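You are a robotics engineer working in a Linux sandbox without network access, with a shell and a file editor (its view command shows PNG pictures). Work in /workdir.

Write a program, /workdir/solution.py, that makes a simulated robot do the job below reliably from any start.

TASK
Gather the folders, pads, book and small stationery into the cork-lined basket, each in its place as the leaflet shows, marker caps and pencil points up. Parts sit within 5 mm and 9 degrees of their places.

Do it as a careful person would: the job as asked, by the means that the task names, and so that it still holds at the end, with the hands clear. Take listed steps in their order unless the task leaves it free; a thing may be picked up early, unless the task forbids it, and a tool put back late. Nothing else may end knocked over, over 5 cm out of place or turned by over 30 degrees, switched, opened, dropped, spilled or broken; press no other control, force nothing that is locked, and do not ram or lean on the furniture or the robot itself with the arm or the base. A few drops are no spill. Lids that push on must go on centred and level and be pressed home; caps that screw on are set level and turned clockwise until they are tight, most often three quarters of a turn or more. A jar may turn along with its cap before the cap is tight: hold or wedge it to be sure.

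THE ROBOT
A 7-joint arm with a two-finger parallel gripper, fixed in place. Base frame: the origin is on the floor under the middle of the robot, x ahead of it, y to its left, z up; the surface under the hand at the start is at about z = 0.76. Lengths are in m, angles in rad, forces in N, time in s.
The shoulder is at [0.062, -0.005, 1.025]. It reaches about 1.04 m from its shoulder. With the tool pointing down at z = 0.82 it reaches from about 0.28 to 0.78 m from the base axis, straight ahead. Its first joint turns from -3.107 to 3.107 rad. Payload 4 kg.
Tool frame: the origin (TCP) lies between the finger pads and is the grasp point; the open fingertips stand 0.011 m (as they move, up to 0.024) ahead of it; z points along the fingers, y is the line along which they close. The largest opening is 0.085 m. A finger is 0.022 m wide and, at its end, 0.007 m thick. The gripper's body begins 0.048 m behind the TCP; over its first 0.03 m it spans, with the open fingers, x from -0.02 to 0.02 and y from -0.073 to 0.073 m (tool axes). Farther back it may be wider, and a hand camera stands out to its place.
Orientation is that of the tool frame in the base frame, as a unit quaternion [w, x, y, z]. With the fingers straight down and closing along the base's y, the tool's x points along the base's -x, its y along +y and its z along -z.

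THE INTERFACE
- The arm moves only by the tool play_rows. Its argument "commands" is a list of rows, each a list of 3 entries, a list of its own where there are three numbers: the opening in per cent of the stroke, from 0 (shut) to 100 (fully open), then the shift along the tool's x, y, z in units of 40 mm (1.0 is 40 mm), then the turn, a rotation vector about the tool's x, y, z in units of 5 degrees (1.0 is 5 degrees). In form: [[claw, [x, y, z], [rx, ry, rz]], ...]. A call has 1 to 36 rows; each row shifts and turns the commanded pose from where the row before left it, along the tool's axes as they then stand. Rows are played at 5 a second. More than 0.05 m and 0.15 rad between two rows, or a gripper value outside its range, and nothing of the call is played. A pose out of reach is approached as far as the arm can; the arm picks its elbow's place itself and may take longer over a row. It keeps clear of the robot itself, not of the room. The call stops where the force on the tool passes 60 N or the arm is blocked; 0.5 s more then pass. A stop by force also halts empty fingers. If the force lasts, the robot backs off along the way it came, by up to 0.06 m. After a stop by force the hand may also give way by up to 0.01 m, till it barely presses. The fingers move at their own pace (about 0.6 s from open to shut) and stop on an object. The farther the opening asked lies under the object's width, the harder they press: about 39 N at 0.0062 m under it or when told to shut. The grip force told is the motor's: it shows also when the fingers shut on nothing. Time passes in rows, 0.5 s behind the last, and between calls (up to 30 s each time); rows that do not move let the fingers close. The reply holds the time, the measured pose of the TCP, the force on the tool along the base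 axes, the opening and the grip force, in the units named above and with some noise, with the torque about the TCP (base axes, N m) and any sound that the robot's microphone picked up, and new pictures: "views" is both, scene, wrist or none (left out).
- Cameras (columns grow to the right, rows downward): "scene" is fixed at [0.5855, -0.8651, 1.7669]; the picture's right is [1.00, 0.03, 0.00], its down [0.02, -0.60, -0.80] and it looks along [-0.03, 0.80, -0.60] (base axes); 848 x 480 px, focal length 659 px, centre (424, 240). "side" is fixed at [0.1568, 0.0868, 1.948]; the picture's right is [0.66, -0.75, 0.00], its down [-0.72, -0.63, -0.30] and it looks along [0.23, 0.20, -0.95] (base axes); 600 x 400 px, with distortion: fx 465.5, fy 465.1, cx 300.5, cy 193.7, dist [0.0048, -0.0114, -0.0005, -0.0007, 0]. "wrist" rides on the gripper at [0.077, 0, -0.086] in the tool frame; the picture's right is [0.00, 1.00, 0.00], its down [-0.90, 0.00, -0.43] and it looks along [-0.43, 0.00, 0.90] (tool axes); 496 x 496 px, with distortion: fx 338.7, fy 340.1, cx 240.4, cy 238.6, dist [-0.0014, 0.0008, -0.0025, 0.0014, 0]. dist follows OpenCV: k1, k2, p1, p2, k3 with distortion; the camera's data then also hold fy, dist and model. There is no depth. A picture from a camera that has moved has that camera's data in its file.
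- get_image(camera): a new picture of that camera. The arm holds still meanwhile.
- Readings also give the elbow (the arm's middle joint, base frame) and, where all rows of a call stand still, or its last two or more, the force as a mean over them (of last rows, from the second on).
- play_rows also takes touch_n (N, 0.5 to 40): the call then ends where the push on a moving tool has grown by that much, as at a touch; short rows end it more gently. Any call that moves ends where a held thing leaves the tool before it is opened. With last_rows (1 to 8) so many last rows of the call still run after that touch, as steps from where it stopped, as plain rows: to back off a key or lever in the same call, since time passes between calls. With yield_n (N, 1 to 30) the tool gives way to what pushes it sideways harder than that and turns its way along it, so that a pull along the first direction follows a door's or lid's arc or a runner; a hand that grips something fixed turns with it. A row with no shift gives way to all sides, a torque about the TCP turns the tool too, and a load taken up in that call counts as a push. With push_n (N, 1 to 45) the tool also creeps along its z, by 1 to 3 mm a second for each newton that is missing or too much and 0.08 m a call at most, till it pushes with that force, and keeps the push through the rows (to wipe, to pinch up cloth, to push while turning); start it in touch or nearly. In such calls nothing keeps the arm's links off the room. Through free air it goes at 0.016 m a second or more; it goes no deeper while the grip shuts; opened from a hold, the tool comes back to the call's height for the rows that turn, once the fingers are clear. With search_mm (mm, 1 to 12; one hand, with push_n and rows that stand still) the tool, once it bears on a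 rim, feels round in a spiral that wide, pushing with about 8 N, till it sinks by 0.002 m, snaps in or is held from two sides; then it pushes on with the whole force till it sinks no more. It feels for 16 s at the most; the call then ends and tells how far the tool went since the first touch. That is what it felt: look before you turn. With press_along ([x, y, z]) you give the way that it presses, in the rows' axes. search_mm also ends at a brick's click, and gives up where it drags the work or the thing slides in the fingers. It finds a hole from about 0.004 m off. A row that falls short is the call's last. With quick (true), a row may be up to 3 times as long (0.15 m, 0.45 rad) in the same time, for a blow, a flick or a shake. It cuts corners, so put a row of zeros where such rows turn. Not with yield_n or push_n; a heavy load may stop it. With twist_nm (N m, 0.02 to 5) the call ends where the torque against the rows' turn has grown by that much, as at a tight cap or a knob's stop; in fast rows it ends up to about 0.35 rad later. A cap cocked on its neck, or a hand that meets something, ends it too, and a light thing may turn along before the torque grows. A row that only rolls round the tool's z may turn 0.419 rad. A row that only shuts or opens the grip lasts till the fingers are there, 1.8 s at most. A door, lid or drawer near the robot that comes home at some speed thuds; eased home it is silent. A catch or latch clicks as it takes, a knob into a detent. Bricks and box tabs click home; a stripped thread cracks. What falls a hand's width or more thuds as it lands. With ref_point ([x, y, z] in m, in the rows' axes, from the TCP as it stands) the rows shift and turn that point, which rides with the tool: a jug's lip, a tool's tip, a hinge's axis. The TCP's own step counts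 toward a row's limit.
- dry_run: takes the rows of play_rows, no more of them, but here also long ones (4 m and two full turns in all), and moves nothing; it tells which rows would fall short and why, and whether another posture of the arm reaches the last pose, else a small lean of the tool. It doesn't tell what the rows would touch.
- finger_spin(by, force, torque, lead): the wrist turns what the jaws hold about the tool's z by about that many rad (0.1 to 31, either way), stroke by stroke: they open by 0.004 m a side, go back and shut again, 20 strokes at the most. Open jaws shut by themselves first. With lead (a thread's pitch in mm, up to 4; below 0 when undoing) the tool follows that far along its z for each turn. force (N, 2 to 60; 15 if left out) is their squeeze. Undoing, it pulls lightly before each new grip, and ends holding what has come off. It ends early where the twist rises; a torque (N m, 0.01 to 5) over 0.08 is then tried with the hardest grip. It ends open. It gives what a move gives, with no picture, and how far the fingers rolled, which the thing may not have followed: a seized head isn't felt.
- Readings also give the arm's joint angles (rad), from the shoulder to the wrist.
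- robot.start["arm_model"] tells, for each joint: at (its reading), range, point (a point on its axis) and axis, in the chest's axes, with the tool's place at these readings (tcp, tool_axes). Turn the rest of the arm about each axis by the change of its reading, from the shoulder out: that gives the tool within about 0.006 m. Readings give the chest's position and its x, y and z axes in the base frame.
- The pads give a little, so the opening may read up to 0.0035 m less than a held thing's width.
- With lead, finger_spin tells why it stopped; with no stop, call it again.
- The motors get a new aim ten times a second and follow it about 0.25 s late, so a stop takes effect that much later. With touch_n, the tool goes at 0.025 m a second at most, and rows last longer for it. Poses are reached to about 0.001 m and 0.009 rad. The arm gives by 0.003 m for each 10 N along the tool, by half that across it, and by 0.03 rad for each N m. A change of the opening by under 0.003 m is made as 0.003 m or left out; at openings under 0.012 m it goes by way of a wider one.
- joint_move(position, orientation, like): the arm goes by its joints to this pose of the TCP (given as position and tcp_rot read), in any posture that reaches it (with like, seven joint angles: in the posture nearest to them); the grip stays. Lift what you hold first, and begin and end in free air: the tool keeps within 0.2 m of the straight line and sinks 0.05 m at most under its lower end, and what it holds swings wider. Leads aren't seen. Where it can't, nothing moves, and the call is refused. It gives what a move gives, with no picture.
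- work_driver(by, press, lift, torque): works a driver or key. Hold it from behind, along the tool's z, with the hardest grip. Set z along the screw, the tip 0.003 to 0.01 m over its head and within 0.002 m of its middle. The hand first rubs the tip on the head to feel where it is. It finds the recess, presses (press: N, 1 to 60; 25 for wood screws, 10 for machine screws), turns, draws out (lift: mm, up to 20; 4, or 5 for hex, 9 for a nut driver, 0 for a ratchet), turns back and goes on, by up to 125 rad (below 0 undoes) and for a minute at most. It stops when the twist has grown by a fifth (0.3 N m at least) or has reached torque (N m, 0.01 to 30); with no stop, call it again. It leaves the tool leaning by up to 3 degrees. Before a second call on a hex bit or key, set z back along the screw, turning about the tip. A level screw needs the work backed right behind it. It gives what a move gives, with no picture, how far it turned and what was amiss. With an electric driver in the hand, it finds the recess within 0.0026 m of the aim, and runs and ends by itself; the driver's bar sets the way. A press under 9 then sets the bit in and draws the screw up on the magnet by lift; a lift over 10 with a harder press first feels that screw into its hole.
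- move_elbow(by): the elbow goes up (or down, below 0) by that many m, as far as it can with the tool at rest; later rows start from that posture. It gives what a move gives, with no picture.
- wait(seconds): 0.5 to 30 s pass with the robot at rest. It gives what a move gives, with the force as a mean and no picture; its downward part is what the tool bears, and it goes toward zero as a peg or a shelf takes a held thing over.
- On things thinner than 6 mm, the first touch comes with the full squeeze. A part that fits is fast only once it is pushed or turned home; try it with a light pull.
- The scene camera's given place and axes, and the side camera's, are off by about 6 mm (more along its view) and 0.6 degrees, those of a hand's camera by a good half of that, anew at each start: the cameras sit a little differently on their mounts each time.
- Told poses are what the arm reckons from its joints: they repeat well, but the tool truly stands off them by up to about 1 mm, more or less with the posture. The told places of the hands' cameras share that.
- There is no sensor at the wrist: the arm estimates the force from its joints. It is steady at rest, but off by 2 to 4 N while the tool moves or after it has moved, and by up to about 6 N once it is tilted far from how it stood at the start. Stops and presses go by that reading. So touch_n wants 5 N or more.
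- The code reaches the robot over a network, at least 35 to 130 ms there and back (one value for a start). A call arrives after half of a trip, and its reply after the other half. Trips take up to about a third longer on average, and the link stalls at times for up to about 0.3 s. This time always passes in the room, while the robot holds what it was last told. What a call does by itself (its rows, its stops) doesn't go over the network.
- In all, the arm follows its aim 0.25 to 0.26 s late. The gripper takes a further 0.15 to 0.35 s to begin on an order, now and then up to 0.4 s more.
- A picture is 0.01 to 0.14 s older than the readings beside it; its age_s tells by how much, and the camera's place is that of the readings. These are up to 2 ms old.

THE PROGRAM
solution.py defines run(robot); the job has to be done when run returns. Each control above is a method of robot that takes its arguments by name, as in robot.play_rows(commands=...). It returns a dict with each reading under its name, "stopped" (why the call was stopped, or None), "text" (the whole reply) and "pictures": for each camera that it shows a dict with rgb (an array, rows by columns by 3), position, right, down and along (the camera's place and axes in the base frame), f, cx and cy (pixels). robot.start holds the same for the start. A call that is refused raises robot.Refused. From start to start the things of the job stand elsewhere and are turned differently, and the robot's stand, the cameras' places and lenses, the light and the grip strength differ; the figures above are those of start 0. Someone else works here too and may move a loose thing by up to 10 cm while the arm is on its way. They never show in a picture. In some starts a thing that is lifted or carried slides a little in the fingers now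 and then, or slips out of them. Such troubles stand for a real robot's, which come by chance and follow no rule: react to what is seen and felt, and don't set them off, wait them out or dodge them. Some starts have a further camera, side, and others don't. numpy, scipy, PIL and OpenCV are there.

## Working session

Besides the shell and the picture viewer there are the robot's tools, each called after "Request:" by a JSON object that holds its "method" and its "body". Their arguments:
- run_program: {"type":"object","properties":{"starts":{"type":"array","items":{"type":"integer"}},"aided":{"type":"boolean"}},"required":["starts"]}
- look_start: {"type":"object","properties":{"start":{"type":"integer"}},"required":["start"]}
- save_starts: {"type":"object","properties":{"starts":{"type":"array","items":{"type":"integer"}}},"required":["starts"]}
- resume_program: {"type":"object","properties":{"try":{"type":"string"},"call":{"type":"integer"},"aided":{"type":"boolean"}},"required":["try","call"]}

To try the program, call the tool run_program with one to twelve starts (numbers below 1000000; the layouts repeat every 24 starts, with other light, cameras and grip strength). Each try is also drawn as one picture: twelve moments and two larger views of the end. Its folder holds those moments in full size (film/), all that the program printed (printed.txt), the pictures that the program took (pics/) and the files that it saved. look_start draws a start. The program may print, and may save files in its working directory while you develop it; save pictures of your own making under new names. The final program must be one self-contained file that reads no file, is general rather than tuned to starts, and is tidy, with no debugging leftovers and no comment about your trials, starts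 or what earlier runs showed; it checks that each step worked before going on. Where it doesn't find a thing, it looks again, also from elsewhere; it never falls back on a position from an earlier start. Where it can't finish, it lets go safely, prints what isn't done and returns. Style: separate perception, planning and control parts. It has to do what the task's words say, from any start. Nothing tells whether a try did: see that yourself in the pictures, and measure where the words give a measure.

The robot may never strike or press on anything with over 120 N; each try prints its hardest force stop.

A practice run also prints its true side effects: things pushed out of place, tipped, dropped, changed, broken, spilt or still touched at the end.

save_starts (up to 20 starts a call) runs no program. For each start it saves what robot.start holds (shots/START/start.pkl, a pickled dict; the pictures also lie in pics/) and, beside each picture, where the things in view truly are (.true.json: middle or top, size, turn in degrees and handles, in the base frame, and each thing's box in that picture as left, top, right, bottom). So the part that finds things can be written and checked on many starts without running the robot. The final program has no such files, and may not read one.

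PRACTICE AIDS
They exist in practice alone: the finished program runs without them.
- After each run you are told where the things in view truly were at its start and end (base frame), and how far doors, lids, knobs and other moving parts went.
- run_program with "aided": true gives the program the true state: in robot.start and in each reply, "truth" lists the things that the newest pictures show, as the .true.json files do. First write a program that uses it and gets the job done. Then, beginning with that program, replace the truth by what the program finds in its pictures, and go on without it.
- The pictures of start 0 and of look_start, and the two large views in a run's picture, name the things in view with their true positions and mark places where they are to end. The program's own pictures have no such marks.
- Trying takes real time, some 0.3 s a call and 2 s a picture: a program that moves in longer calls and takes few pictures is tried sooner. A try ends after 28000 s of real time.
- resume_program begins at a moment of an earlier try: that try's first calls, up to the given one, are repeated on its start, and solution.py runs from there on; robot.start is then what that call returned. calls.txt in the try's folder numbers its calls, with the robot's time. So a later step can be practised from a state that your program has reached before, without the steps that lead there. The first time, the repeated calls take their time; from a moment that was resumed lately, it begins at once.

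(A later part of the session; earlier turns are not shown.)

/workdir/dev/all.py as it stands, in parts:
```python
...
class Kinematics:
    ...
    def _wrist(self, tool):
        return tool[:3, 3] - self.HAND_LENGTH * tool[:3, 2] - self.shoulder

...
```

```bash
cd /workdir && cat dev/src/f_control.py dev/src/d1_views.py; cat dev/env.py
```

```text
# ======================================================================================
# Control
# ======================================================================================

TOUCH = 8.0  # newtons


class Trouble(Exception):
    """A step did not go as planned."""


class OutOfReach(Trouble):
    """The arm could not get to a pose."""


class Lost(Trouble):
    """A part is nowhere to be seen."""


class Arm:
    """Moves the tool along poses and keeps the latest readings."""

    ROWS_A_CALL = 36
    ROW_SHIFT, ROW_TURN = 0.04, 5 * DEG
    STEADY, GENTLE, CREEP = (0.025, 0.075), (0.007, 0.03), (0.0015, 0.01)  # length and angle of a row

    def __init__(self, robot):
        self.robot = robot
        self.kinematics = Kinematics(robot.start)
        self.reading = robot.start
        self.aim = self.tool
        self.claw = 100.0
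        self.holding = False

    @property
    def tool(self):
        w, x, y, z = self.reading["tcp_rot"]
        return pose(self.reading["position"], Rotation.from_quat([x, y, z, w]).as_matrix())

    @property
    def joints(self):
        return np.array(self.reading["joint angles"])

    @property
    def opening(self):
        return self.reading["grip_width"]

    def note(self, reading, aim):
        """Takes in the reply to a move. Returns why the arm stopped early, or None."""
        self.reading = reading
        self.aim = self.tool if reading["stopped"] else aim
        if self.holding and (self.opening < 2.5 * MM or "left the tool" in (reading["stopped"] or "")):
            self.holding = False
            raise Trouble("it slipped from the fingers")
        return reading["stopped"]

    def play(self, poses, **options):
        """Plays one call's worth of poses and a row at rest."""
        rows, last = [], self.aim
        for following in poses + poses[-1:]:
            step = inverse(last) @ following
            rows.append([self.claw, (step[:3, 3] / self.ROW_SHIFT).tolist(), (rotvec(step) / self.ROW_TURN).tolist()])
            last = following
        return self.note(self.robot.play_rows(commands=rows, **options), last)

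    def glide(self, path, pace=STEADY):
        """Follows a path through free air, easing in and out."""
        path = [self.aim] + list(path)
        spans = [max(np.divide(gap(a, b), pace)) for a, b in zip(path, path[1:])]
        marks = np.r_[0, np.cumsum(spans)]
        if marks[-1] < 0.01:
            return
        calls = int(np.ceil(marks[-1] / (self.ROWS_A_CALL - 4)))
        share = marks[-1] / calls
        count = int(np.ceil(share)) + 2
        speeds = np.minimum(np.minimum(np.arange(count) + 1, count - np.arange(count)) / 3, 1)
        for call in range(calls):
            poses = []
            for mark in share * (call + np.cumsum(speeds) / speeds.sum()):
                k = min(np.searchsorted(marks, mark, side="right") - 1, len(spans) - 1)
                poses.append(between(path[k], path[k + 1], min(1, (mark - marks[k]) / max(spans[k], 1e-9))))
            if why := self.play(poses):
                raise (OutOfReach if "robot's body" in why else Trouble)("the arm was stopped")
            distance, angle = gap(self.tool, self.aim)
            if distance > 6 * MM or angle > 2 * DEG:
                self.aim = self.tool
                raise OutOfReach("the arm fell short of its path")

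    def shift(self, by, pace=GENTLE):
        self.glide([shifted(self.aim, by)], pace)

    def feel(self, legs, touch=TOUCH):
        """Follows (pose, row length) legs until the tool meets something, and tells whether it did."""
        poses, batch = [], self.ROWS_A_CALL - 1
        for end, length in legs:
            poses += subdivide(poses[-1] if poses else self.aim, end, length, self.GENTLE[1])
        return any(self.play(poses[first:first + batch], touch_n=touch) for first in range(0, len(poses), batch))

    def swing(self, first, last):
        """Goes from one posture to another by the joints, or along the same way by rows where that is refused."""
        stages = np.linspace(first, last, int(np.abs(last - first)[:6].max() / 0.8) + 2)
        for before, after in zip(stages, stages[1:]):
            if not self.move_joints(self.kinematics.forward(after), like=after.tolist()):
                self.glide([self.kinematics.forward(joints) for joints in np.linspace(before, after, 25)[1:]])

    def move_joints(self, target, **options):
        """Lets the robot find its own way to a pose, and tells whether it found one."""
        x, y, z, w = Rotation.from_matrix(target[:3, :3]).as_quat()
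        try:
            reply = self.robot.joint_move(position=target[:3, 3].tolist(), orientation=[w, x, y, z], **options)
        except self.robot.Refused:
            return False
        if self.note(reply, target):
            raise Trouble("the arm was stopped")
        return True

    def set_opening(self, opening):
        claw = float(np.clip(100 * opening / FULL_OPENING, 0, 100))
        self.holding = False
        if claw != self.claw:
            self.claw = claw
            self.play([self.aim])

    def grip(self, width):
        """Shuts the fingers and tells whether they hold something that wide."""
        self.set_opening(0)
        self.holding = abs(self.opening - width) < min(4.5 * MM, width / 2)
        return self.holding

    def picture(self):
        return self.robot.get_image(camera="wrist")["pictures"]["wrist"]


class Pilot:
    """Takes the hand about the scene along planned ways, and takes the pictures."""

    def __init__(self, arm, planner):
        self.arm, self.planner = arm, planner
        self.mount, self.gains = np.eye(4), (1, 1, 1)
        self.load = self.hold = None  # the part in the hand, and its pose in the tool frame

    def look(self, at_load=False):
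        view = View(self.arm.picture(), self.arm.opening, self.mount, self.gains)
        if self.load and not at_load:
            view.leave_out(body.grown(2 * MM).at(view.tool @ self.hold) for body in self.load.bodies)
        self.arm.aim = view.tool
        return view

    def ways(self, goal, opening=None):
        openings = (self.arm.opening, self.arm.opening if opening is None else opening)
        return self.planner.routes(self.arm.aim, self.arm.joints, goal, openings, self.load, self.hold)

    def go_over(self, goal, opening=None):
        """Goes to where the way down to a pose begins, and sets the fingers there."""
        for tried in range(4):
            for top, postures in itertools.islice(self.ways(goal, opening), tried, tried + 1):
                try:
                    self.arm.glide([top])
                    for first, last in itertools.pairwise(postures):
                        self.arm.swing(first, last)
                except OutOfReach:
                    trace("NOTE out of reach")  #DEV
                    self.unwind()
                    continue
                if opening is not None:
                    self.arm.set_opening(opening)
                return
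        raise Trouble("there is no free way")

    def set_out(self):
        """Lifts the hand over everything on the table, turning the arm away from the mast as it rises."""
        aim = self.arm.aim
        away = turn(-Z * np.clip(np.arctan2(aim[1, 3], aim[0, 3]) - 0.9, 0, 0.4))
        self.arm.glide([away @ shifted(aim, Z * max(0.01, TABLE + 0.39 - aim[2, 3]))])

    def unwind(self):
        """Gets the arm out of a posture from which the planned ways fail: up, then to an easy one."""
        arm, refuge = self.arm, self.planner.refuge(self.arm.aim)
        trace("NOTE unwind")  #DEV
        with contextlib.suppress(OutOfReach):
            arm.shift(Z * max(0, refuge[2, 3] - 0.1 - arm.aim[2, 3]), Arm.STEADY)
        if not arm.move_joints(refuge, like=arm.kinematics.posture(refuge).tolist()):
            arm.move_joints(refuge)

    def lower(self, goal):
        """Goes straight down to a pose and tells whether the way was free; if not, it backs off a little."""
        met = gap(self.arm.aim, goal)[0] > 0.5 * MM and self.arm.feel([(goal, 0.02)], 1.25 * TOUCH)
        if met:
            self.arm.shift(Z * HOVER)
        return not met

    def go(self, goal, opening=None):
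        self.go_over(goal, opening)
        if not self.lower(goal):
            raise Trouble("the way down was not free")

    def view_of(self, target, distance, heading=None, tilt=0):
        """A view of a point, as a list that is empty if the arm finds no place to look from."""
        opening = None if self.load else FULL_OPENING
        for unwound in (False, True):
            for tool in itertools.islice(self.planner.outlooks(target, distance, heading, tilt), 6):
                if any(self.ways(tool, opening)):
                    self.go(tool, opening)
                    return [self.look()]
            if unwound or any(self.ways(self.planner.refuge(self.arm.aim))):
                return []
            self.unwind()


# ======================================================================================
# Perception: pictures, outlines and fits
# ======================================================================================


class View:
    """One picture of the wrist camera, with what the hand hides in it."""

    def __init__(self, picture, opening, mount_error=np.eye(4), gains=(1, 1, 1)):
        axes = np.array([picture["right"], picture["down"], picture["along"]]).T
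        self.told = pose(picture["position"], Rotation.from_matrix(axes).as_matrix())
        self.tool = self.told @ inverse(CAMERA_MOUNT)
        self.focal = np.array([picture["f"], picture.get("fy", picture["f"])])
        self.centre = np.array([picture["cx"], picture["cy"]])
        self.distortion = np.array(picture.get("dist", np.zeros(5)), float)
        self.raw = np.asarray(picture["rgb"], np.float32)
        self.opening = opening
        self.adjust(mount_error, gains)

    def adjust(self, mount_error, gains):
        """Takes in what is known of the camera's mount and of its colour cast."""
        self.frame = self.told @ mount_error
        self.eye = self.frame[:3, 3]
        self.rgb = self.raw * np.float32(gains)
        self.maps = {}
        self.free = np.zeros(self.raw.shape[:2], np.uint8)
        self.free[3:-3, 3:-3] = 1
        self.leave_out(box.at(self.tool) for box in hand_boxes(self.opening)[:13])

    def leave_out(self, boxes):
        """Disregards these boxes and what lies behind them."""
        for box in boxes:
            corners = self.project(box.grown(1.2 * MM).corners())
            cv2.fillConvexPoly(self.free, cv2.convexHull(np.round(corners).astype(np.int32)), 0)

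    def project(self, points):
        """Pixels of points; those behind the camera fall far outside."""
        local = carry(inverse(self.frame), points)
        depth = np.maximum(local[..., 2], 0.1 * np.hypot(local[..., 0], local[..., 1]) + 1e-9)
        x, y = local[..., 0] / depth, local[..., 1] / depth
        square = x * x + y * y
        k1, k2, p1, p2 = np.multiply.outer(self.distortion[:4], square < 2)
        gain = 1 + square * (k1 + square * k2)
        bent = np.stack([x * gain + 2 * p1 * x * y + p2 * (square + 2 * x * x),
                         y * gain + 2 * p2 * x * y + p1 * (square + 2 * y * y)], axis=-1)
        return bent * self.focal + self.centre

    def rays(self, pixels):
        """Rays of pixels in the camera's frame, at unit depth."""
        matrix = np.array([[self.focal[0], 0, self.centre[0]], [0, self.focal[1], self.centre[1]], [0, 0, 1]])
        flat = cv2.undistortPoints(np.reshape(pixels, (-1, 1, 2)).astype(float), matrix, self.distortion)
        return np.c_[flat.reshape(-1, 2), np.ones(len(flat))]

    def sample(self, image, pixels, smooth=cv2.INTER_LINEAR):
        """An image's values at pixels (an array of rows of them); zero outside."""
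        pixels = np.asarray(pixels, np.float32)
        return cv2.remap(image, pixels[..., 0], pixels[..., 1], smooth)

    def shows(self, pixels):
        return self.sample(self.free, pixels[None], cv2.INTER_NEAREST)[0] > 0

    def likeness(self, colour):
        """How well each pixel agrees with a colour, from 0 to 1."""
        if colour == RELIEF and colour not in self.maps:
            light = np.log(cv2.GaussianBlur(self.rgb, (0, 0), 0.8).sum(2) + 40)
            self.maps[colour] = np.clip((light - cv2.GaussianBlur(light, (0, 0), 10)) / 0.15, -1, 1)
        if colour not in self.maps:
            if "hsv" not in self.maps:
                self.maps["hsv"] = cv2.cvtColor(cv2.GaussianBlur(self.rgb, (0, 0), 0.7) / 255, cv2.COLOR_RGB2HSV)
            self.maps[colour] = COLOURS[colour].likeness(self.maps["hsv"]).astype(np.float32)
        return self.maps[colour]


import sys,pickle,json,time; sys.path.insert(0,'/workdir/dev')
import build; build.load_all(globals())
from geo import load,bgr,start
from mont import mont
np.set_printoptions(suppress=True,precision=4,linewidth=170)
def rec(run): return pickle.load(open(f'/workdir/runs/{run}/rec.pkl','rb'))
def campose(c): return pose(c['position'],Rotation.from_matrix(np.array([c['right'],c['down'],c['along']]).T).as_matrix())
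def toolpose(o):
    w,x,y,z=o['tcp_rot'];return pose(o['position'],Rotation.from_quat([x,y,z,w]).as_matrix())
def pics(run):
    out=[];last=None
    for n,k,o in rec(run):
        if 'position' in o: last=o
        if n!='start' and 'wrist' in (o.get('pictures') or {}): out.append((o['pictures']['wrist'],last))
    return out
PART={p.name:p for p in STEPS}
def overlay(v,items,k=2,hiders=(),box=None,edges=True):
    im=cv2.resize(np.uint8(255*np.clip(v.rgb[:,:,::-1]/255,0,1)**0.8),None,fx=k,fy=k,interpolation=cv2.INTER_CUBIC)
    for sh,fr in items:
        o=visible_outline(v,sh,fr,hiders)
        if not len(o.points): continue
        for x,y in v.project(carry(fr,o.points)): cv2.circle(im,(int(round((x+.5)*k-.5)),int(round((y+.5)*k-.5))),1,(255,0,255),-1)
    if box is not None:
        x,y=np.clip(v.project(np.array(box[0])),box[1],496-box[1]).astype(int)*k;r=box[1]*k;im=im[y-r:y+r,x-r:x+r]
    return im
def truth(run):
    t=rec(run)[0][2]['truth']; return t['things'] if isinstance(t,dict) else t
def worst(hand,boxes,tool):
    r=[(Boxes([h]).gap_to(Boxes([b]),tool),h.name,b.name) for b in boxes if Boxes(hand).gap_to(Boxes([b]),tool)<0.03 for h in hand]
    g=min(r) if r else (.03,'','');return '%.1f %s/%s'%(g[0]*1000,g[1],g[2])
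def scene_upto(s,name):
    S=pickle.load(open('/workdir/dev/scenes.pkl','rb'));k=Kinematics(start(s));sc=Scene();sc.at={PART.get(n,n):f for n,f in S[s].items()};P=Planner(k,sc);P.surveyed=True
    for p in STEPS:
        if p.name==name: return k,sc,P,p
        sc.at[p]=sc.seat(p);sc.placed.add(p)
import glob,os
def rundir(r): return sorted(glob.glob(f'/workdir/runs/{r}*'))[0] if not os.path.isdir(f'/workdir/runs/{r}') else f'/workdir/runs/{r}'
class Run:
    def __init__(s,r):
        s.d=rundir(r);s.log=pickle.load(open(s.d+'/rec.pkl','rb'));s.snap=pickle.load(open(s.d+'/snap.pkl','rb'));s.marks=sorted(k for k in s.snap if isinstance(k,int))
    def state(s,n): return s.snap[max([m for m in s.marks if m<n] or s.marks[:1])]
    def part(s,n): return PART.get(s.state(n)['label'][5:])
    def scene(s,n):
        st=s.state(n);sc=Scene();sc.at={PART.get(k,k):v for k,v in st['at'].items()};sc.placed={PART[k] for k in st['placed']};return sc
    def reading(s,n): return next(o for _,_,o in s.log[n::-1] if 'grip_width' in o)
    def picture(s,n,cam='wrist'):
        p=dict(s.log[n][2]['pictures'][cam]);p['rgb']=cv2.imdecode(p['rgb'],1);return p
    def view(s,n):
        st=s.state(n) if s.marks else dict(mount=np.eye(4),gains=(1,1,1));return View(s.picture(n),s.reading(n)['grip_width'],st['mount'],st['gains'])
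    def fits(s,n): return {k[1]:v for k,v in s.snap.items() if isinstance(k,tuple) and k[0]==n}
    def shots(s): return [i for i,(n,k,o) in enumerate(s.log) if n=='get_image' and 'wrist' in o['pictures']]
    def planner(s,n):  # ground set below
        P=Planner(Kinematics(s.log[0][2]),s.scene(n));P.scene.ground=Delaunay([f[:2,3] for f in s.snap[s.marks[0]]["at"].values()]);return P
def things(o):
    t=o.get('truth') or [];return t['things'] if isinstance(t,dict) else t
def nearest(o,point):
    T=things(o)
    return min(T,key=lambda t:np.linalg.norm(np.array(t['centre'])-point)) if T else None
```

```bash
cd /workdir; for f in runs/0[12][0-9]_start*/printed.txt runs/030_start*/printed.txt; do awk -v f=$(basename $(dirname $f)) '/==== /{lab=$0} /slipped/{print f, lab, "|", $0}' $f; done | grep -i "folder\|pad\|book" | cut -c1-170; echo; grep -l "lying in the way" runs/*/printed.txt; cat dev/build.py; ls dev/*.py | tr '\n' ' '
```

```text
runs/018_start105/printed.txt
runs/019_start32/printed.txt
runs/031_start132/printed.txt
runs/031_start137/printed.txt
runs/031_start140/printed.txt
import glob,sys,re
src=''.join(open(f).read() for f in sorted(glob.glob('/workdir/dev/src/*.py')))
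devsrc=src.rstrip()+'\n\n\n'+open('/workdir/dev/rec.py').read()
def load_all(g): open('/workdir/dev/all.py','w').write(devsrc); exec(compile(devsrc,'/workdir/dev/all.py','exec'),g)
if __name__=='__main__':
    if sys.argv[1:]==['final']:
        open('/workdir/solution.py','w').write(''.join(l for l in src.splitlines(True) if not l.rstrip().endswith('#DEV')).rstrip()+'\n')
    else:
        open('/workdir/solution.py','w').write(devsrc+''.join('\n\n'+open(f).read() for f in sys.argv[1:]))
    open('/workdir/dev/all.py','w').write(devsrc)
dev/all.py dev/build.py dev/calls.py dev/cmp.py dev/dist.py dev/e1.py dev/e2.py dev/e3.py dev/e4.py dev/e5.py dev/e6.py dev/e70.py dev/edit.py dev/endviews.py dev/env.py dev/exact.py dev/exp_flat.py dev/exp_pen.py dev/faults.py dev/faults2.py dev/final.py dev/final_023.py dev/follow.py dev/geo.py dev/jit.py dev/lib0.py dev/m1.py dev/m1c.py dev/m2.py dev/mont.py dev/p_survey.py dev/pairs.py dev/rec.py dev/refusals.py dev/shapefit.py dev/show.py dev/sum.py dev/t1.py dev/t10.py dev/t11.py dev/t12.py dev/t13.py dev/t14.py dev/t15.py dev/t16.py dev/t17.py dev/t18.py dev/t19.py dev/t2.py dev/t20.py dev/t21.py dev/t22.py dev/t23.py dev/t24.py dev/t25.py dev/t26.py dev/t27.py dev/t28.py dev/t29.py dev/t3.py dev/t30.py dev/t31.py dev/t32.py dev/t33.py dev/t34.py dev/t35.py dev/t36.py dev/t37.py dev/t38.py dev/t4.py dev/t40.py dev/t41.py dev/t42.py dev/t43.py dev/t44.py dev/t45.py dev/t46.py dev/t47.py dev/t48.py dev/t49.py dev/t5.py dev/t50.py dev/t51.py dev/t52.py dev/t53.py dev/t54.py dev/t55.py dev/t56.py dev/t6.py dev/t60.py dev/t61.py dev/t62.py dev/t63.py dev/t64.py dev/t65.py dev/t66.py dev/t67.py dev/t68.py dev/t69.py dev/t7.py dev/t70.py dev/t71.py dev/t72.py dev/t73.py dev/t7v.py dev/t8.py dev/t9.py dev/tidy.py dev/when.py 
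```

```bash
cd /workdir && cat dev/src/c1_shapes.py | sed -n 1,200p; grep -n "def hand_boxes" -A40 dev/src/b_robot.py; grep -n "def fingertip" -A8 dev/src/b_robot.py
```

```text
# ======================================================================================
# Shapes and colours
# ======================================================================================


@dataclass
class Colour:
    hue: tuple
    saturation: tuple
    value: tuple

    def likeness(self, hsv):
        def band(x, limits, softness):
            return np.clip(1 + np.minimum(x - limits[0], limits[1] - x) / softness, 0, 1)

        middle = np.mean(self.hue)
        hue = (hsv[..., 0] - middle + 180) % 360 - 180 + middle
        return band(hue, self.hue, 6) * band(hsv[..., 1], self.saturation, 0.1) * band(hsv[..., 2], self.value, 0.1)


COLOURS = {
    "red": Colour((-12, 8), (0.52, 1), (0.2, 2)),
    "orange": Colour((22, 31), (0.7, 1), (0.5, 2)),
    "bright orange": Colour((22, 31), (0.68, 1), (0.8, 2)),
    "manila": Colour((38, 47), (0.45, 0.75), (0.25, 2)),
    "yellow": Colour((46, 58), (0.64, 1), (0.2, 2)),
    "green": Colour((115, 150), (0.35, 1), (0.2, 2)),
    "glossy green": Colour((52, 150), (0.3, 1), (0.14, 2)),  # mirrors the cork when seen lengthwise
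    "teal": Colour((158, 186), (0.42, 1), (0.15, 2)),
    "dull teal": Colour((110, 190), (0.18, 1), (0.15, 2)),  # thin edges that blur with what lies beside them
    "sky": Colour((198, 213), (0.5, 1), (0.18, 2)),
    "blue": Colour((213, 232), (0.47, 0.85), (0.26, 2)),
    "purple": Colour((275, 315), (0.35, 1), (0.1, 0.8)),
    "pink": Colour((320, 355), (0.24, 0.48), (0.4, 2)),
    "eraser": Colour((-2, 12), (0.36, 0.56), (0.5, 2)),
    "wood": Colour((33, 44), (0.3, 0.5), (0.6, 2)),
    "white": Colour((0, 360), (0, 0.22), (0.55, 2)),
    "paper": Colour((0, 360), (0, 0.16), (0.42, 2)),
    "card": Colour((50, 170), (0, 0.36), (0.3, 2)),
    "grey": Colour((0, 360), (0, 0.15), (0.3, 0.8)),
    "black": Colour((0, 360), (0, 1), (0, 0.17)),
}
CORK_RGB = np.array([172.0, 132.0, 83.0])
RELIEF = "relief"  # in place of a colour: brighter than what lies beside it


@dataclass
class Outline:
    """Points on edges, with the edge's direction, the way out of the thing and the colour inside."""

    points: np.ndarray
    tangents: np.ndarray
    normals: np.ndarray
    colours: np.ndarray

    @staticmethod
    def joined(outlines):
        return Outline(*(np.concatenate(column) for column in zip(*(vars(o).values() for o in outlines))))

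    def only(self, chosen):
        return Outline(*(column[chosen] for column in vars(self).values()))

    def at(self, frame):
        axes = frame[:3, :3].T
        return Outline(carry(frame, self.points), self.tangents @ axes, self.normals @ axes, self.colours)


class Piece:
    """A convex piece of one colour, given by its corners in millimetres."""

    def __init__(self, colour, corners):
        hull = ConvexHull(np.asarray(corners, float) * MM)
        self.colour = colour
        self.corners = hull.points[hull.vertices]
        self.planes = hull.equations
        edges = [
            (face, other, *np.delete(hull.simplices[face], k))
            for face, neighbours in enumerate(hull.neighbors)
            for k, other in enumerate(neighbours)
            if face < other and self.planes[face, :3] @ self.planes[other, :3] < 1 - 1e-9
        ]
        self.faces, self.ends = np.array(edges)[:, :2], hull.points[np.array(edges)[:, 2:]]

    def silhouette(self, eye, spacing):
        facing = self.planes[:, :3] @ eye + self.planes[:, 3] > 0
        ends = self.ends[facing[self.faces[:, 0]] != facing[self.faces[:, 1]]]
        counts = np.maximum(1, np.round(np.linalg.norm(ends[:, 1] - ends[:, 0], axis=1) / spacing)).astype(int)
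        shares = np.concatenate([(np.arange(n) + 0.5) / n for n in counts])[:, None]
        a, b = np.repeat(ends, counts, axis=0).transpose(1, 0, 2)
        normals = unit(np.cross(b - a, a - eye))
        normals *= np.sign(np.sum(normals * (a - self.corners.mean(0)), axis=1))[:, None]
        return Outline(a + shares * (b - a), unit(b - a), normals, np.full(len(a), self.colour, object))

    def crossed(self, eye, points, reach):
        """Which rays from the eye meet the piece within the given share of the way to their point."""
        rate = (points - eye) @ self.planes[:, :3].T
        rate[np.abs(rate) < 1e-12] = 1e-12
        share = -(self.planes[:, :3] @ eye + self.planes[:, 3]) / rate
        enter, leave = np.where(rate < 0, share, 0).max(1), np.where(rate > 0, share, np.inf).min(1)
        return (enter < leave) & (enter < reach)


def block(colour, x, y, z, bevel=0.0):
    """A block between limits; a single number is a width about the middle."""
    limits = np.array([(-side / 2, side / 2) if np.isscalar(side) else side for side in (x, y, z)], float)
    size = limits[:, 1] - limits[:, 0]
    return Piece(colour, np.vstack([box_corners(size - 2 * bevel * (1 - axis), limits.mean(1)) for axis in np.eye(3)]))


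def rod(colour, *rings):
    """A round piece along z, by the height and diameter of its rings."""
    angles = np.linspace(0, 2 * np.pi, 16 if rings[0][1] > 10 else 8, endpoint=False)
    return Piece(colour, [(d / 2 * np.cos(a), d / 2 * np.sin(a), z) for z, d in rings for a in angles])


class Shape:
    """How a thing looks: convex pieces in its own frame."""

    def __init__(self, *pieces):
        self.pieces = pieces

    def outline(self, eye, spacing):
        parts = []
        for piece in self.pieces:
            outline = piece.silhouette(eye, spacing)
            beside = outline.points + 0.3 * MM * outline.normals
            hidden = np.zeros(len(beside), bool)
            for other in self.pieces:
                if other is not piece:
                    hidden |= other.crossed(eye, beside, np.inf if other.colour == piece.colour else 0.99)
            parts.append(outline.only(~hidden))
        return Outline.joined(parts)


class Assembly:
    """Shapes that keep their places to each other."""

    def __init__(self, members):
        self.members = list(members)

    def outline(self, eye, spacing):
        return Outline.joined(shape.outline(carry(inverse(at), eye), spacing).at(at) for shape, at in self.members)


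class Pattern:
    """Flat rectangles and circles, darker inside than the surface round them, or the other way round."""

    def __init__(self, rectangles, circles=(), borders=()):
        self.rectangles, self.circles, self.borders = list(rectangles), list(circles), list(borders)

    def outline(self, eye, spacing):
        points, normals = [], []
        for sign, (*centre, width, height) in [(-1, r) for r in self.rectangles] + [(1, r) for r in self.borders]:
            for along, across, length, breadth in ((X, Y, width, height), (Y, X, height, width)):
                offsets = np.linspace(-1, 1, max(2, int(length / spacing))) * (length / 2 - 3 * MM)
                for side, offset in itertools.product((-1, 1), offsets):
                    points.append(np.r_[centre, 0] + along * offset + across * side * breadth / 2)
                    normals.append(sign * side * across)
        for *centre, diameter in self.circles:
            for angle in np.arange(12) * np.pi / 6:
                normals.append(-np.array([np.cos(angle), np.sin(angle), 0]))
                points.append(np.r_[centre, 0] - normals[-1] * diameter / 2)
        normals = np.array(normals)
        return Outline(np.array(points), np.cross(normals, Z), normals, np.full(len(normals), RELIEF, object))


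19:def hand_boxes(opening):
20-    """The gripper, its cameras and the wrist, in the tool frame."""
21-    tip, half = fingertip(opening), opening / 2
22-    swing = np.arcsin(0.037 / 0.0575) - np.arcsin((half - 0.0057) / 0.0575) - 0.12
23-    boxes = []
24-    for side in (-1, 1):
25-        knuckle = np.array([0, side * (half + 0.0255), tip - 0.051])
26-        crank = np.array([0, side * (0.0306 + 0.0317 * np.cos(swing)), -0.0835 + 0.0317 * np.sin(swing)])
27-        root = np.array([0, side * (half + 0.0075), tip - 0.0445])
28-        boxes += [
29-            Box.spanning((-0.011, 0.011), (side * half, side * (half + 0.0075)), (tip - 0.038, tip), "pad"),
30-            Box.bar((0, side * (half + 0.005), tip - 0.024), root + Y * side * 0.002, 0.022, 0.01, "finger"),
31-            Box.bar((0, side * (half + 0.009), tip - 0.031), knuckle, 0.027, 0.011, "finger"),
32-            Box.bar(knuckle, crank, 0.027, 0.013, "finger"),
33-            Box.bar((0, side * 0.0306, -0.0835), crank, 0.02, 0.014, "finger"),
34-            Box.bar((0, side * 0.0132, -0.0775), root, 0.039, 0.012, "finger"),
35-        ]
36-    return boxes + [
37-        Box.spanning((-0.031, 0.031), (-0.0425, 0.0425), (-0.11, -0.0635), "palm"),
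38-        Box.spanning((-0.058, -0.03), (-0.021, 0.021), (-0.125, -0.075), "plug"),
39-        Box.spanning((0.062, 0.105), (-0.016, 0.016), (-0.122, -0.079), "camera"),
40-        Box.spanning((0.03, 0.07), (-0.008, 0.008), (-0.135, -0.098), "camera"),
41-        Box.spanning((0.03, 0.084), (-0.05, 0.05), (-0.175, -0.136), "camera"),
42-        Box.spanning((-0.04, 0.04), (-0.04, 0.04), (-0.22, -0.1), "wrist"),
43-        Box.spanning((-0.05, 0.05), (-0.05, 0.05), (-0.355, -0.22), "wrist"),
44-    ]
45-
46-
47-class Kinematics:
48-    """The arm as turns about its joints' axes."""
49-
50-    LIMIT_MARGIN = 0.06
51-    LINK_RADIUS = 0.055
52-    MAST_MARGIN = 0.03
53-    STRAIGHTEST_ELBOW = 0.2
54-    UPTURNED_WRIST = 1.9  # the robot finds no way by its joints to postures with the fifth one farther round
55-    HAND_LENGTH = 0.31
56-
57-    def __init__(self, start):
58-        model = start["arm_model"]
59-        chest = pose(start["chest position"], np.array(start["chest axes"]).T)
14:def fingertip(opening):
15-    """How far the fingertips stand ahead of the TCP; they swing on links."""
16-    return np.sqrt(0.0575**2 - (opening / 2 - 0.0057) ** 2) - 0.033
17-
18-
19-def hand_boxes(opening):
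20-    """The gripper, its cameras and the wrist, in the tool frame."""
21-    tip, half = fingertip(opening), opening / 2
22-    swing = np.arcsin(0.037 / 0.0575) - np.arcsin((half - 0.0057) / 0.0575) - 0.12
```

```bash
cd /workdir && python3 - <<'E'
import cv2,glob,numpy as np
rows=[]
for r in ['031_start137','031_start140','031_start132','030_start65']:
    f=sorted(glob.glob(f'runs/{r}/pics/*_wrist.png'))[-4:]
    print(r,[x[-14:] for x in f])
    rows.append(np.hstack([cv2.resize(cv2.imread(x),(372,372)) for x in f]))
cv2.imwrite('dev/m.png',np.vstack(rows))
E
```

```text
031_start137 ['/166_wrist.png', '/168_wrist.png', '/170_wrist.png', '/172_wrist.png']
031_start140 ['/335_wrist.png', '/337_wrist.png', '/339_wrist.png', '/342_wrist.png']
031_start132 ['/181_wrist.png', '/184_wrist.png', '/186_wrist.png', '/188_wrist.png']
030_start65 ['/603_wrist.png', '/605_wrist.png', '/609_wrist.png', '/612_wrist.png']
```

View /workdir/dev/m.png

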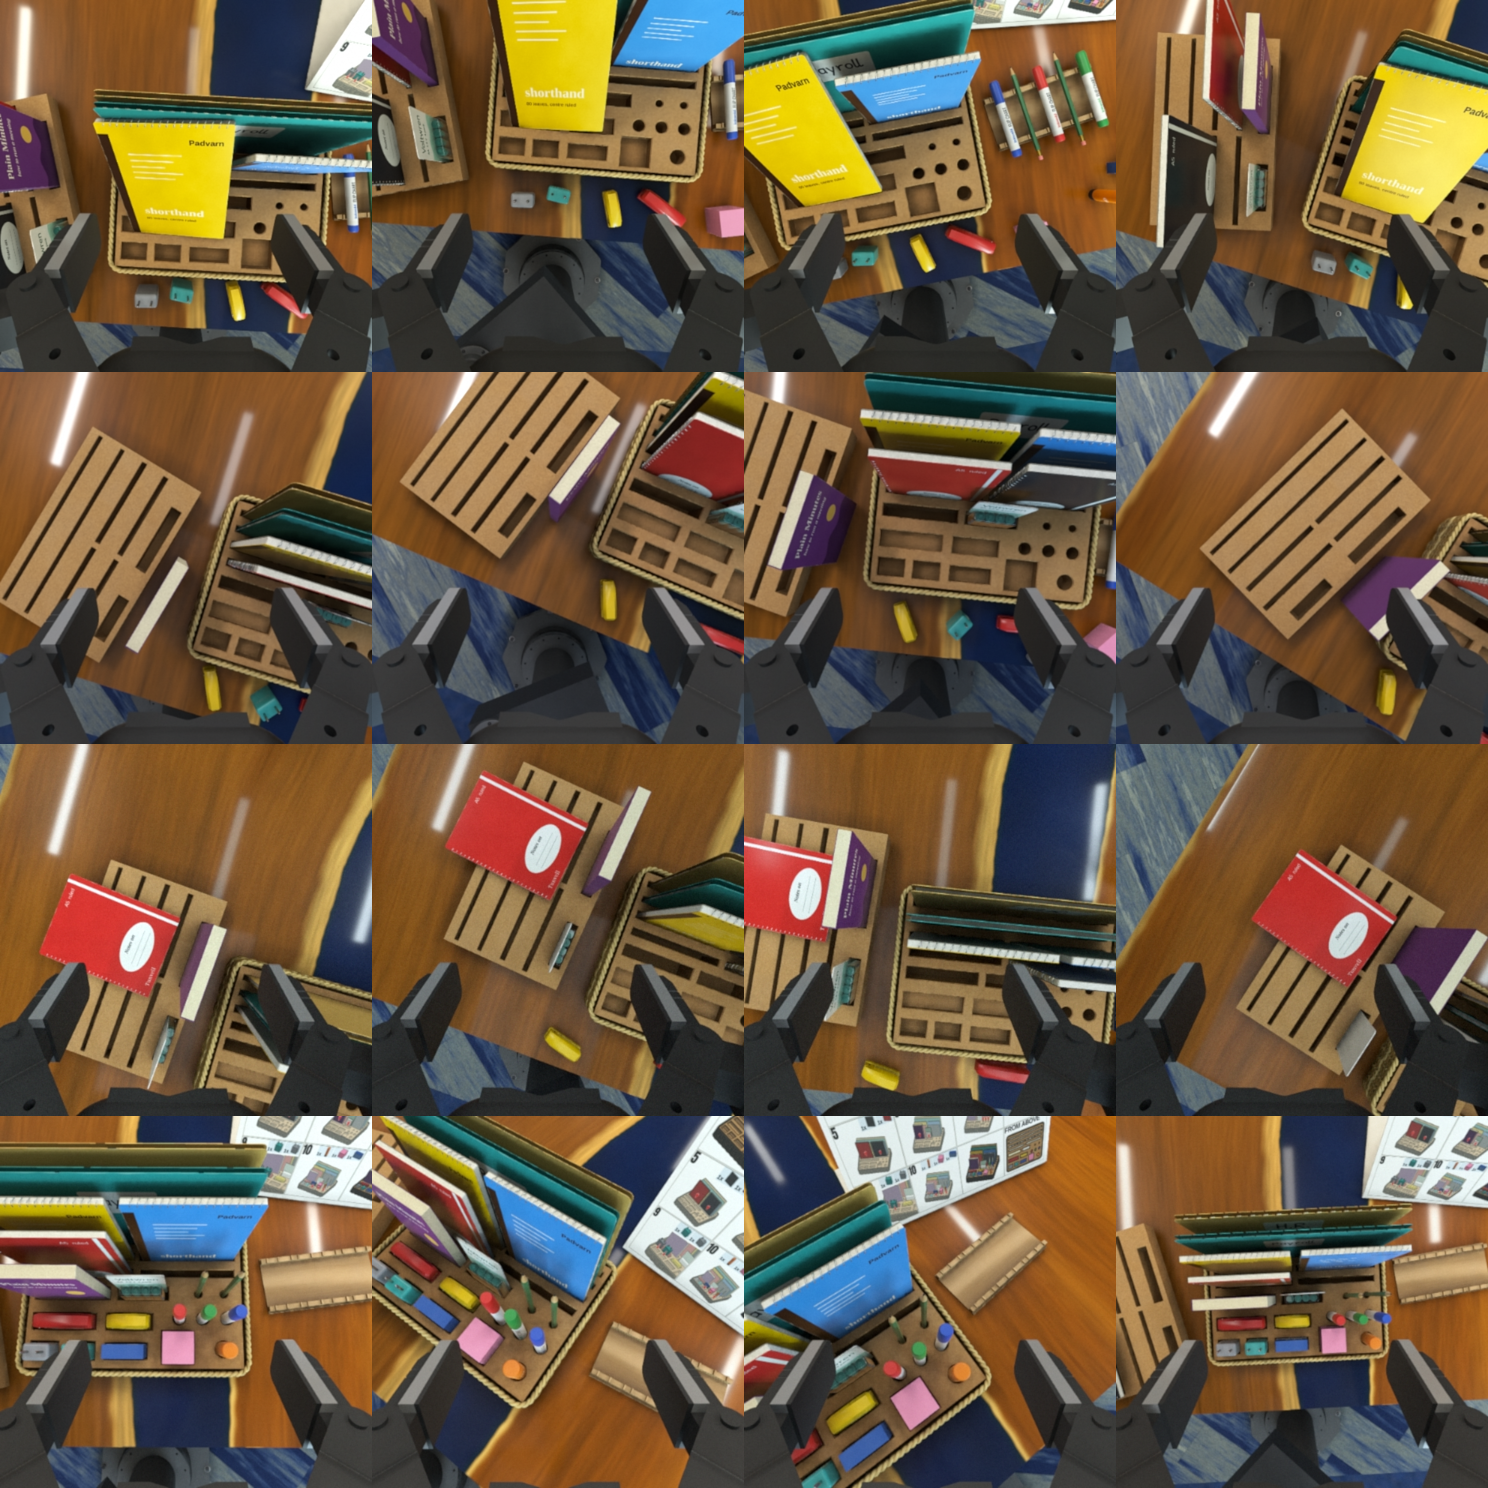

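```bash
cd /workdir && cat dev/faults2.py; grep -n "def fault" -B2 -A6 dev/rec.py; grep -n "MAST" -A4 dev/src/b_robot.py | head -20; grep -n "def between" -A8 dev/src/a_geometry.py; grep -n "def subdivide" -A8 dev/src/a_geometry.py; grep -n "def upright" -A5 dev/src/a_geometry.py;  grep -n "def yaw_of" -A5 dev/src/a_geometry.py; grep -n "class Boxes" -A62 dev/src/a_geometry.py; for r in 018_start105 019_start32 030_start65; do grep -n "TROUBLE" runs/$r/printed.txt | head -3 | cut -c1-150; done
```

```text
def _slide(mm,deg=0):
    def f(h,part):
        arm=h.arm;fr=h.scene.at[part];t=arm.aim
        arm.set_opening(h.plan.grasp.ajar);arm.glide([shifted(t,fr[:3,0]*mm*MM)@turn(Y*deg*DEG)],Arm.GENTLE);arm.grip(h.plan.grasp.width)
        off=inverse(t)@arm.aim;h.plan.take=replace(h.plan.take,tool=h.plan.take.tool@off)
    return f
_sq=squared
def _bind(h,part):
    global squared
    def once(frame):
        global squared
        squared=_sq;return frame@pose(Z*.015)@turn(X*-1.1*DEG)@pose(-Z*.015)
    squared=once
FAULTS['lift','manila folder']=[_slide(8,1)]
FAULTS['lift','payroll folder']=[_bind,_slide(-9,-1)]
FAULTS['lift','yellow steno pad']=[_slide(7,2)]
FAULTS['lift','black notebook']=[_slide(-8,0)]
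FAULTS['lift','red notebook']=[_slide(8,0)]
FAULTS['lift','book']=[_slide(-8,0)]
FAULTS['lift','blue steno pad']=[_slide(-6,0)]
def _run(self):
    self.explore();todo=STEPS[:8]
    for part in todo: self.stow(part)
    trace("==== end", job=self)
Job.run=_run
Job.report=lambda self:print({p.name:str(t) for p,t in self.troubles.items()})
33-
34-FAULTS={}
35:def fault(where,h,part):
36-    f=FAULTS.get((where,part.name))
37-    if f: FAULTS[where,part.name]=f[1:];trace('NOTE fault '+where);f[0](h,part)
8:MAST = [
9-    Box.spanning((-0.092, -0.028), (0.128, 0.192), (0.7, 1.55), "mast"),
10-    Box.spanning((-0.13, 0.04), (0.06, 0.26), (1.52, 1.72), "head"),
11-]
12-
--
52:    MAST_MARGIN = 0.03
53-    STRAIGHTEST_ELBOW = 0.2
54-    UPTURNED_WRIST = 1.9  # the robot finds no way by its joints to postures with the fifth one farther round
55-    HAND_LENGTH = 0.31
56-
--
67:        self.mast = Boxes(MAST)
68-
69-    def chain(self, joints):
70-        """The tool's pose, and a point on each joint's axis with that axis."""
71-        rotation, shift = np.eye(3), np.zeros(3)
--
106:        room = np.r_[room, (self.clearance(joints, self.mast) - self.MAST_MARGIN) / 0.02]
107-        if room.min() < 0:
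90:def between(a, b, share):
91-    step = rotvec(a[:3, :3].T @ b[:3, :3])
92-    return pose(a[:3, 3] + share * (b[:3, 3] - a[:3, 3]), a[:3, :3] @ rot(share * step))
93-
94-
95-def subdivide(a, b, length, angle):
96-    """Poses after a, up to b, no farther apart than the given length and angle."""
97-    distance, rotation = gap(a, b)
98-    count = max(1, int(np.ceil(max(distance / length, rotation / angle) - 1e-9)))
95:def subdivide(a, b, length, angle):
96-    """Poses after a, up to b, no farther apart than the given length and angle."""
97-    distance, rotation = gap(a, b)
98-    count = max(1, int(np.ceil(max(distance / length, rotation / angle) - 1e-9)))
99-    return [between(a, b, (k + 1) / count) for k in range(count)]
100-
101-
102-def box_corners(size, centre=(0, 0, 0)):
103-    return np.array(list(itertools.product((-0.5, 0.5), repeat=3))) * size + centre
50:def upright(x, y, z, yaw):
51-    return pose((x, y, z), rot(Z * yaw))
52-
53-
54-def twist(six):
55-    """Pose of a shift and a rotation vector."""
72:def yaw_of(frame):
73-    return np.arctan2(frame[1, 0], frame[0, 0])
74-
75-
76-def yaws_from(frame, first, last, step):
77-    """A range of headings, given in degrees from that of a pose."""
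147:class Boxes:
148-    """Many boxes at once."""
149-
150-    WIDE = 0.03  # wider gaps all read as this
151-
152-    def __init__(self, boxes):
153-        self.frames = np.array([box.frame for box in boxes]).reshape(-1, 4, 4)
154-        self.halves = np.array([box.size for box in boxes]).reshape(-1, 3) / 2
155-
156-    def lowest(self, frame):
157-        frames = frame @ self.frames
158-        return np.min(frames[:, 2, 3] - np.sum(np.abs(frames[:, 2, :3]) * self.halves, axis=1))
159-
160-    def distances(self, points):
161-        """From each point to each box."""
162-        local = np.einsum("nmi,mij->nmj", points[:, None] - self.frames[:, :3, 3], self.frames[:, :3, :3])
163-        return np.linalg.norm(np.maximum(np.abs(local) - self.halves, 0), axis=2)
164-
165-    def gap_to(self, others, frame=np.eye(4)):
166-        """The narrowest gap between these boxes, put at a pose, and the others; overlaps are negative."""
167-        frames = frame @ self.frames
168-        i, j = np.nonzero(others.distances(frames[:, :3, 3]) - np.linalg.norm(self.halves, axis=1)[:, None] < self.WIDE)
169-        if not len(i):
170-            return self.WIDE
171-        mine, theirs = frames[i, :3, :3], others.frames[j, :3, :3]
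172-        my_axes, their_axes = mine.transpose(0, 2, 1), theirs.transpose(0, 2, 1)
173-        crossed = np.cross(my_axes[:, :, None], their_axes[:, None, :]).reshape(-1, 9, 3)
174-        axes = unit(np.concatenate([my_axes, their_axes, crossed], axis=1))
175-        apart = np.abs(axes @ (frames[i, :3, 3:] - others.frames[j, :3, 3:]))
176-        apart -= np.abs(axes @ mine) @ self.halves[i][:, :, None] + np.abs(axes @ theirs) @ others.halves[j][:, :, None]
177-        apart[np.linalg.norm(axes, axis=2) < 0.5] = -np.inf
178-        return min(apart.max(1).min(), self.WIDE)
179-
180-
```

```bash
cd /workdir && cat dev/rec.py | head -70; python3 - <<'E'
import cv2,glob,numpy as np
rows=[]
for r in ['018_start105','019_start32']:
    f=sorted(glob.glob(f'runs/{r}/pics/*_wrist.png'))[-4:]
    print(r,[x[-14:] for x in f])
    rows.append(np.hstack([cv2.resize(cv2.imread(x),(300,300)) for x in f]))
f=sorted(glob.glob('runs/030_start65/pics/*_wrist.png'))
print(len(f))
rows.append(np.hstack([cv2.resize(cv2.imread(x),(300,300)) for x in f[32:44:3]]))
cv2.imwrite('dev/m.png',np.vstack(rows))
E
```

```text
import pickle as _pickle, time as _time, copy as _copy, traceback as _tb
_T0=_time.time();_LOG=[];_LINES=[];_SNAP={}
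class Recorder:
    def __init__(s,r): s._r=r; s.start=r.start; s.Refused=r.Refused; _LOG.clear();_LINES.clear();_SNAP.clear();_LOG.append(('start',{},s.strip(r.start)))
    def strip(s,o):
        o=dict(o)
        if o.get('pictures'): o['pictures']={k:dict(v,rgb=cv2.imencode('.png',np.asarray(v['rgb']))[1]) for k,v in o['pictures'].items()}
        return o
    def __getattr__(s,n):
        f=getattr(s._r,n)
        def g(**k):
            try: o=f(**k)
            except s.Refused as e: _LOG.append((n,k,{'refused':str(e)}));trace('REFUSED',why=str(e));raise
            _LOG.append((n,k,s.strip(o)))
            if o.get('stopped'): trace('STOP',call=n,why=o['stopped'][:70],force=np.array(o['wrist_force']))
            return o
        return g
    def save(s):
        _pickle.dump(_LOG,open('rec.pkl','wb'));_pickle.dump(_SNAP,open('snap.pkl','wb'));open('trace.txt','w').write('\n'.join(_LINES)+'\n')
def _nm(k): return k if isinstance(k,str) else k.name
def trace(label,job=None,fit=None,was=None,**kw):
    n=len(_LOG)-1;t='%4d %s'%(n,label)
    if job is not None:
        _SNAP[n]=dict(at={_nm(k):v.copy() for k,v in job.scene.at.items()},placed=[p.name for p in job.scene.placed],mount=job.pilot.mount,gains=job.pilot.gains,claw=job.arm.claw,label=label)
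        t+=' t=%.0f wall %.0f cpu %.0f'%(job.arm.reading['time'],_time.time()-_T0,_time.process_time())
    if fit is not None:
        _SNAP[(n,label)]=(fit.frame,was)
        t+=' sup %.2f n %d'%(fit.support,fit.count)
        if was is not None:
            d=inverse(was)@fit.frame;t+=' d %s r %s'%(' '.join('%.1f'%x for x in d[:3,3]*1000),' '.join('%.1f'%x for x in np.degrees(rotvec(d))))
    for k,v in kw.items(): t+=' %s %s'%(k,' '.join('%.1f'%x for x in np.ravel(v)) if isinstance(v,(float,np.ndarray)) else str(v)[:70])
    _LINES.append(t)

FAULTS={}
def fault(where,h,part):
    f=FAULTS.get((where,part.name))
    if f: FAULTS[where,part.name]=f[1:];trace('NOTE fault '+where);f[0](h,part)
018_start105 ['/989_wrist.png', '/992_wrist.png', '/994_wrist.png', '/998_wrist.png']
019_start32 ['/290_wrist.png', '/292_wrist.png', '/294_wrist.png', '/296_wrist.png']
141
```

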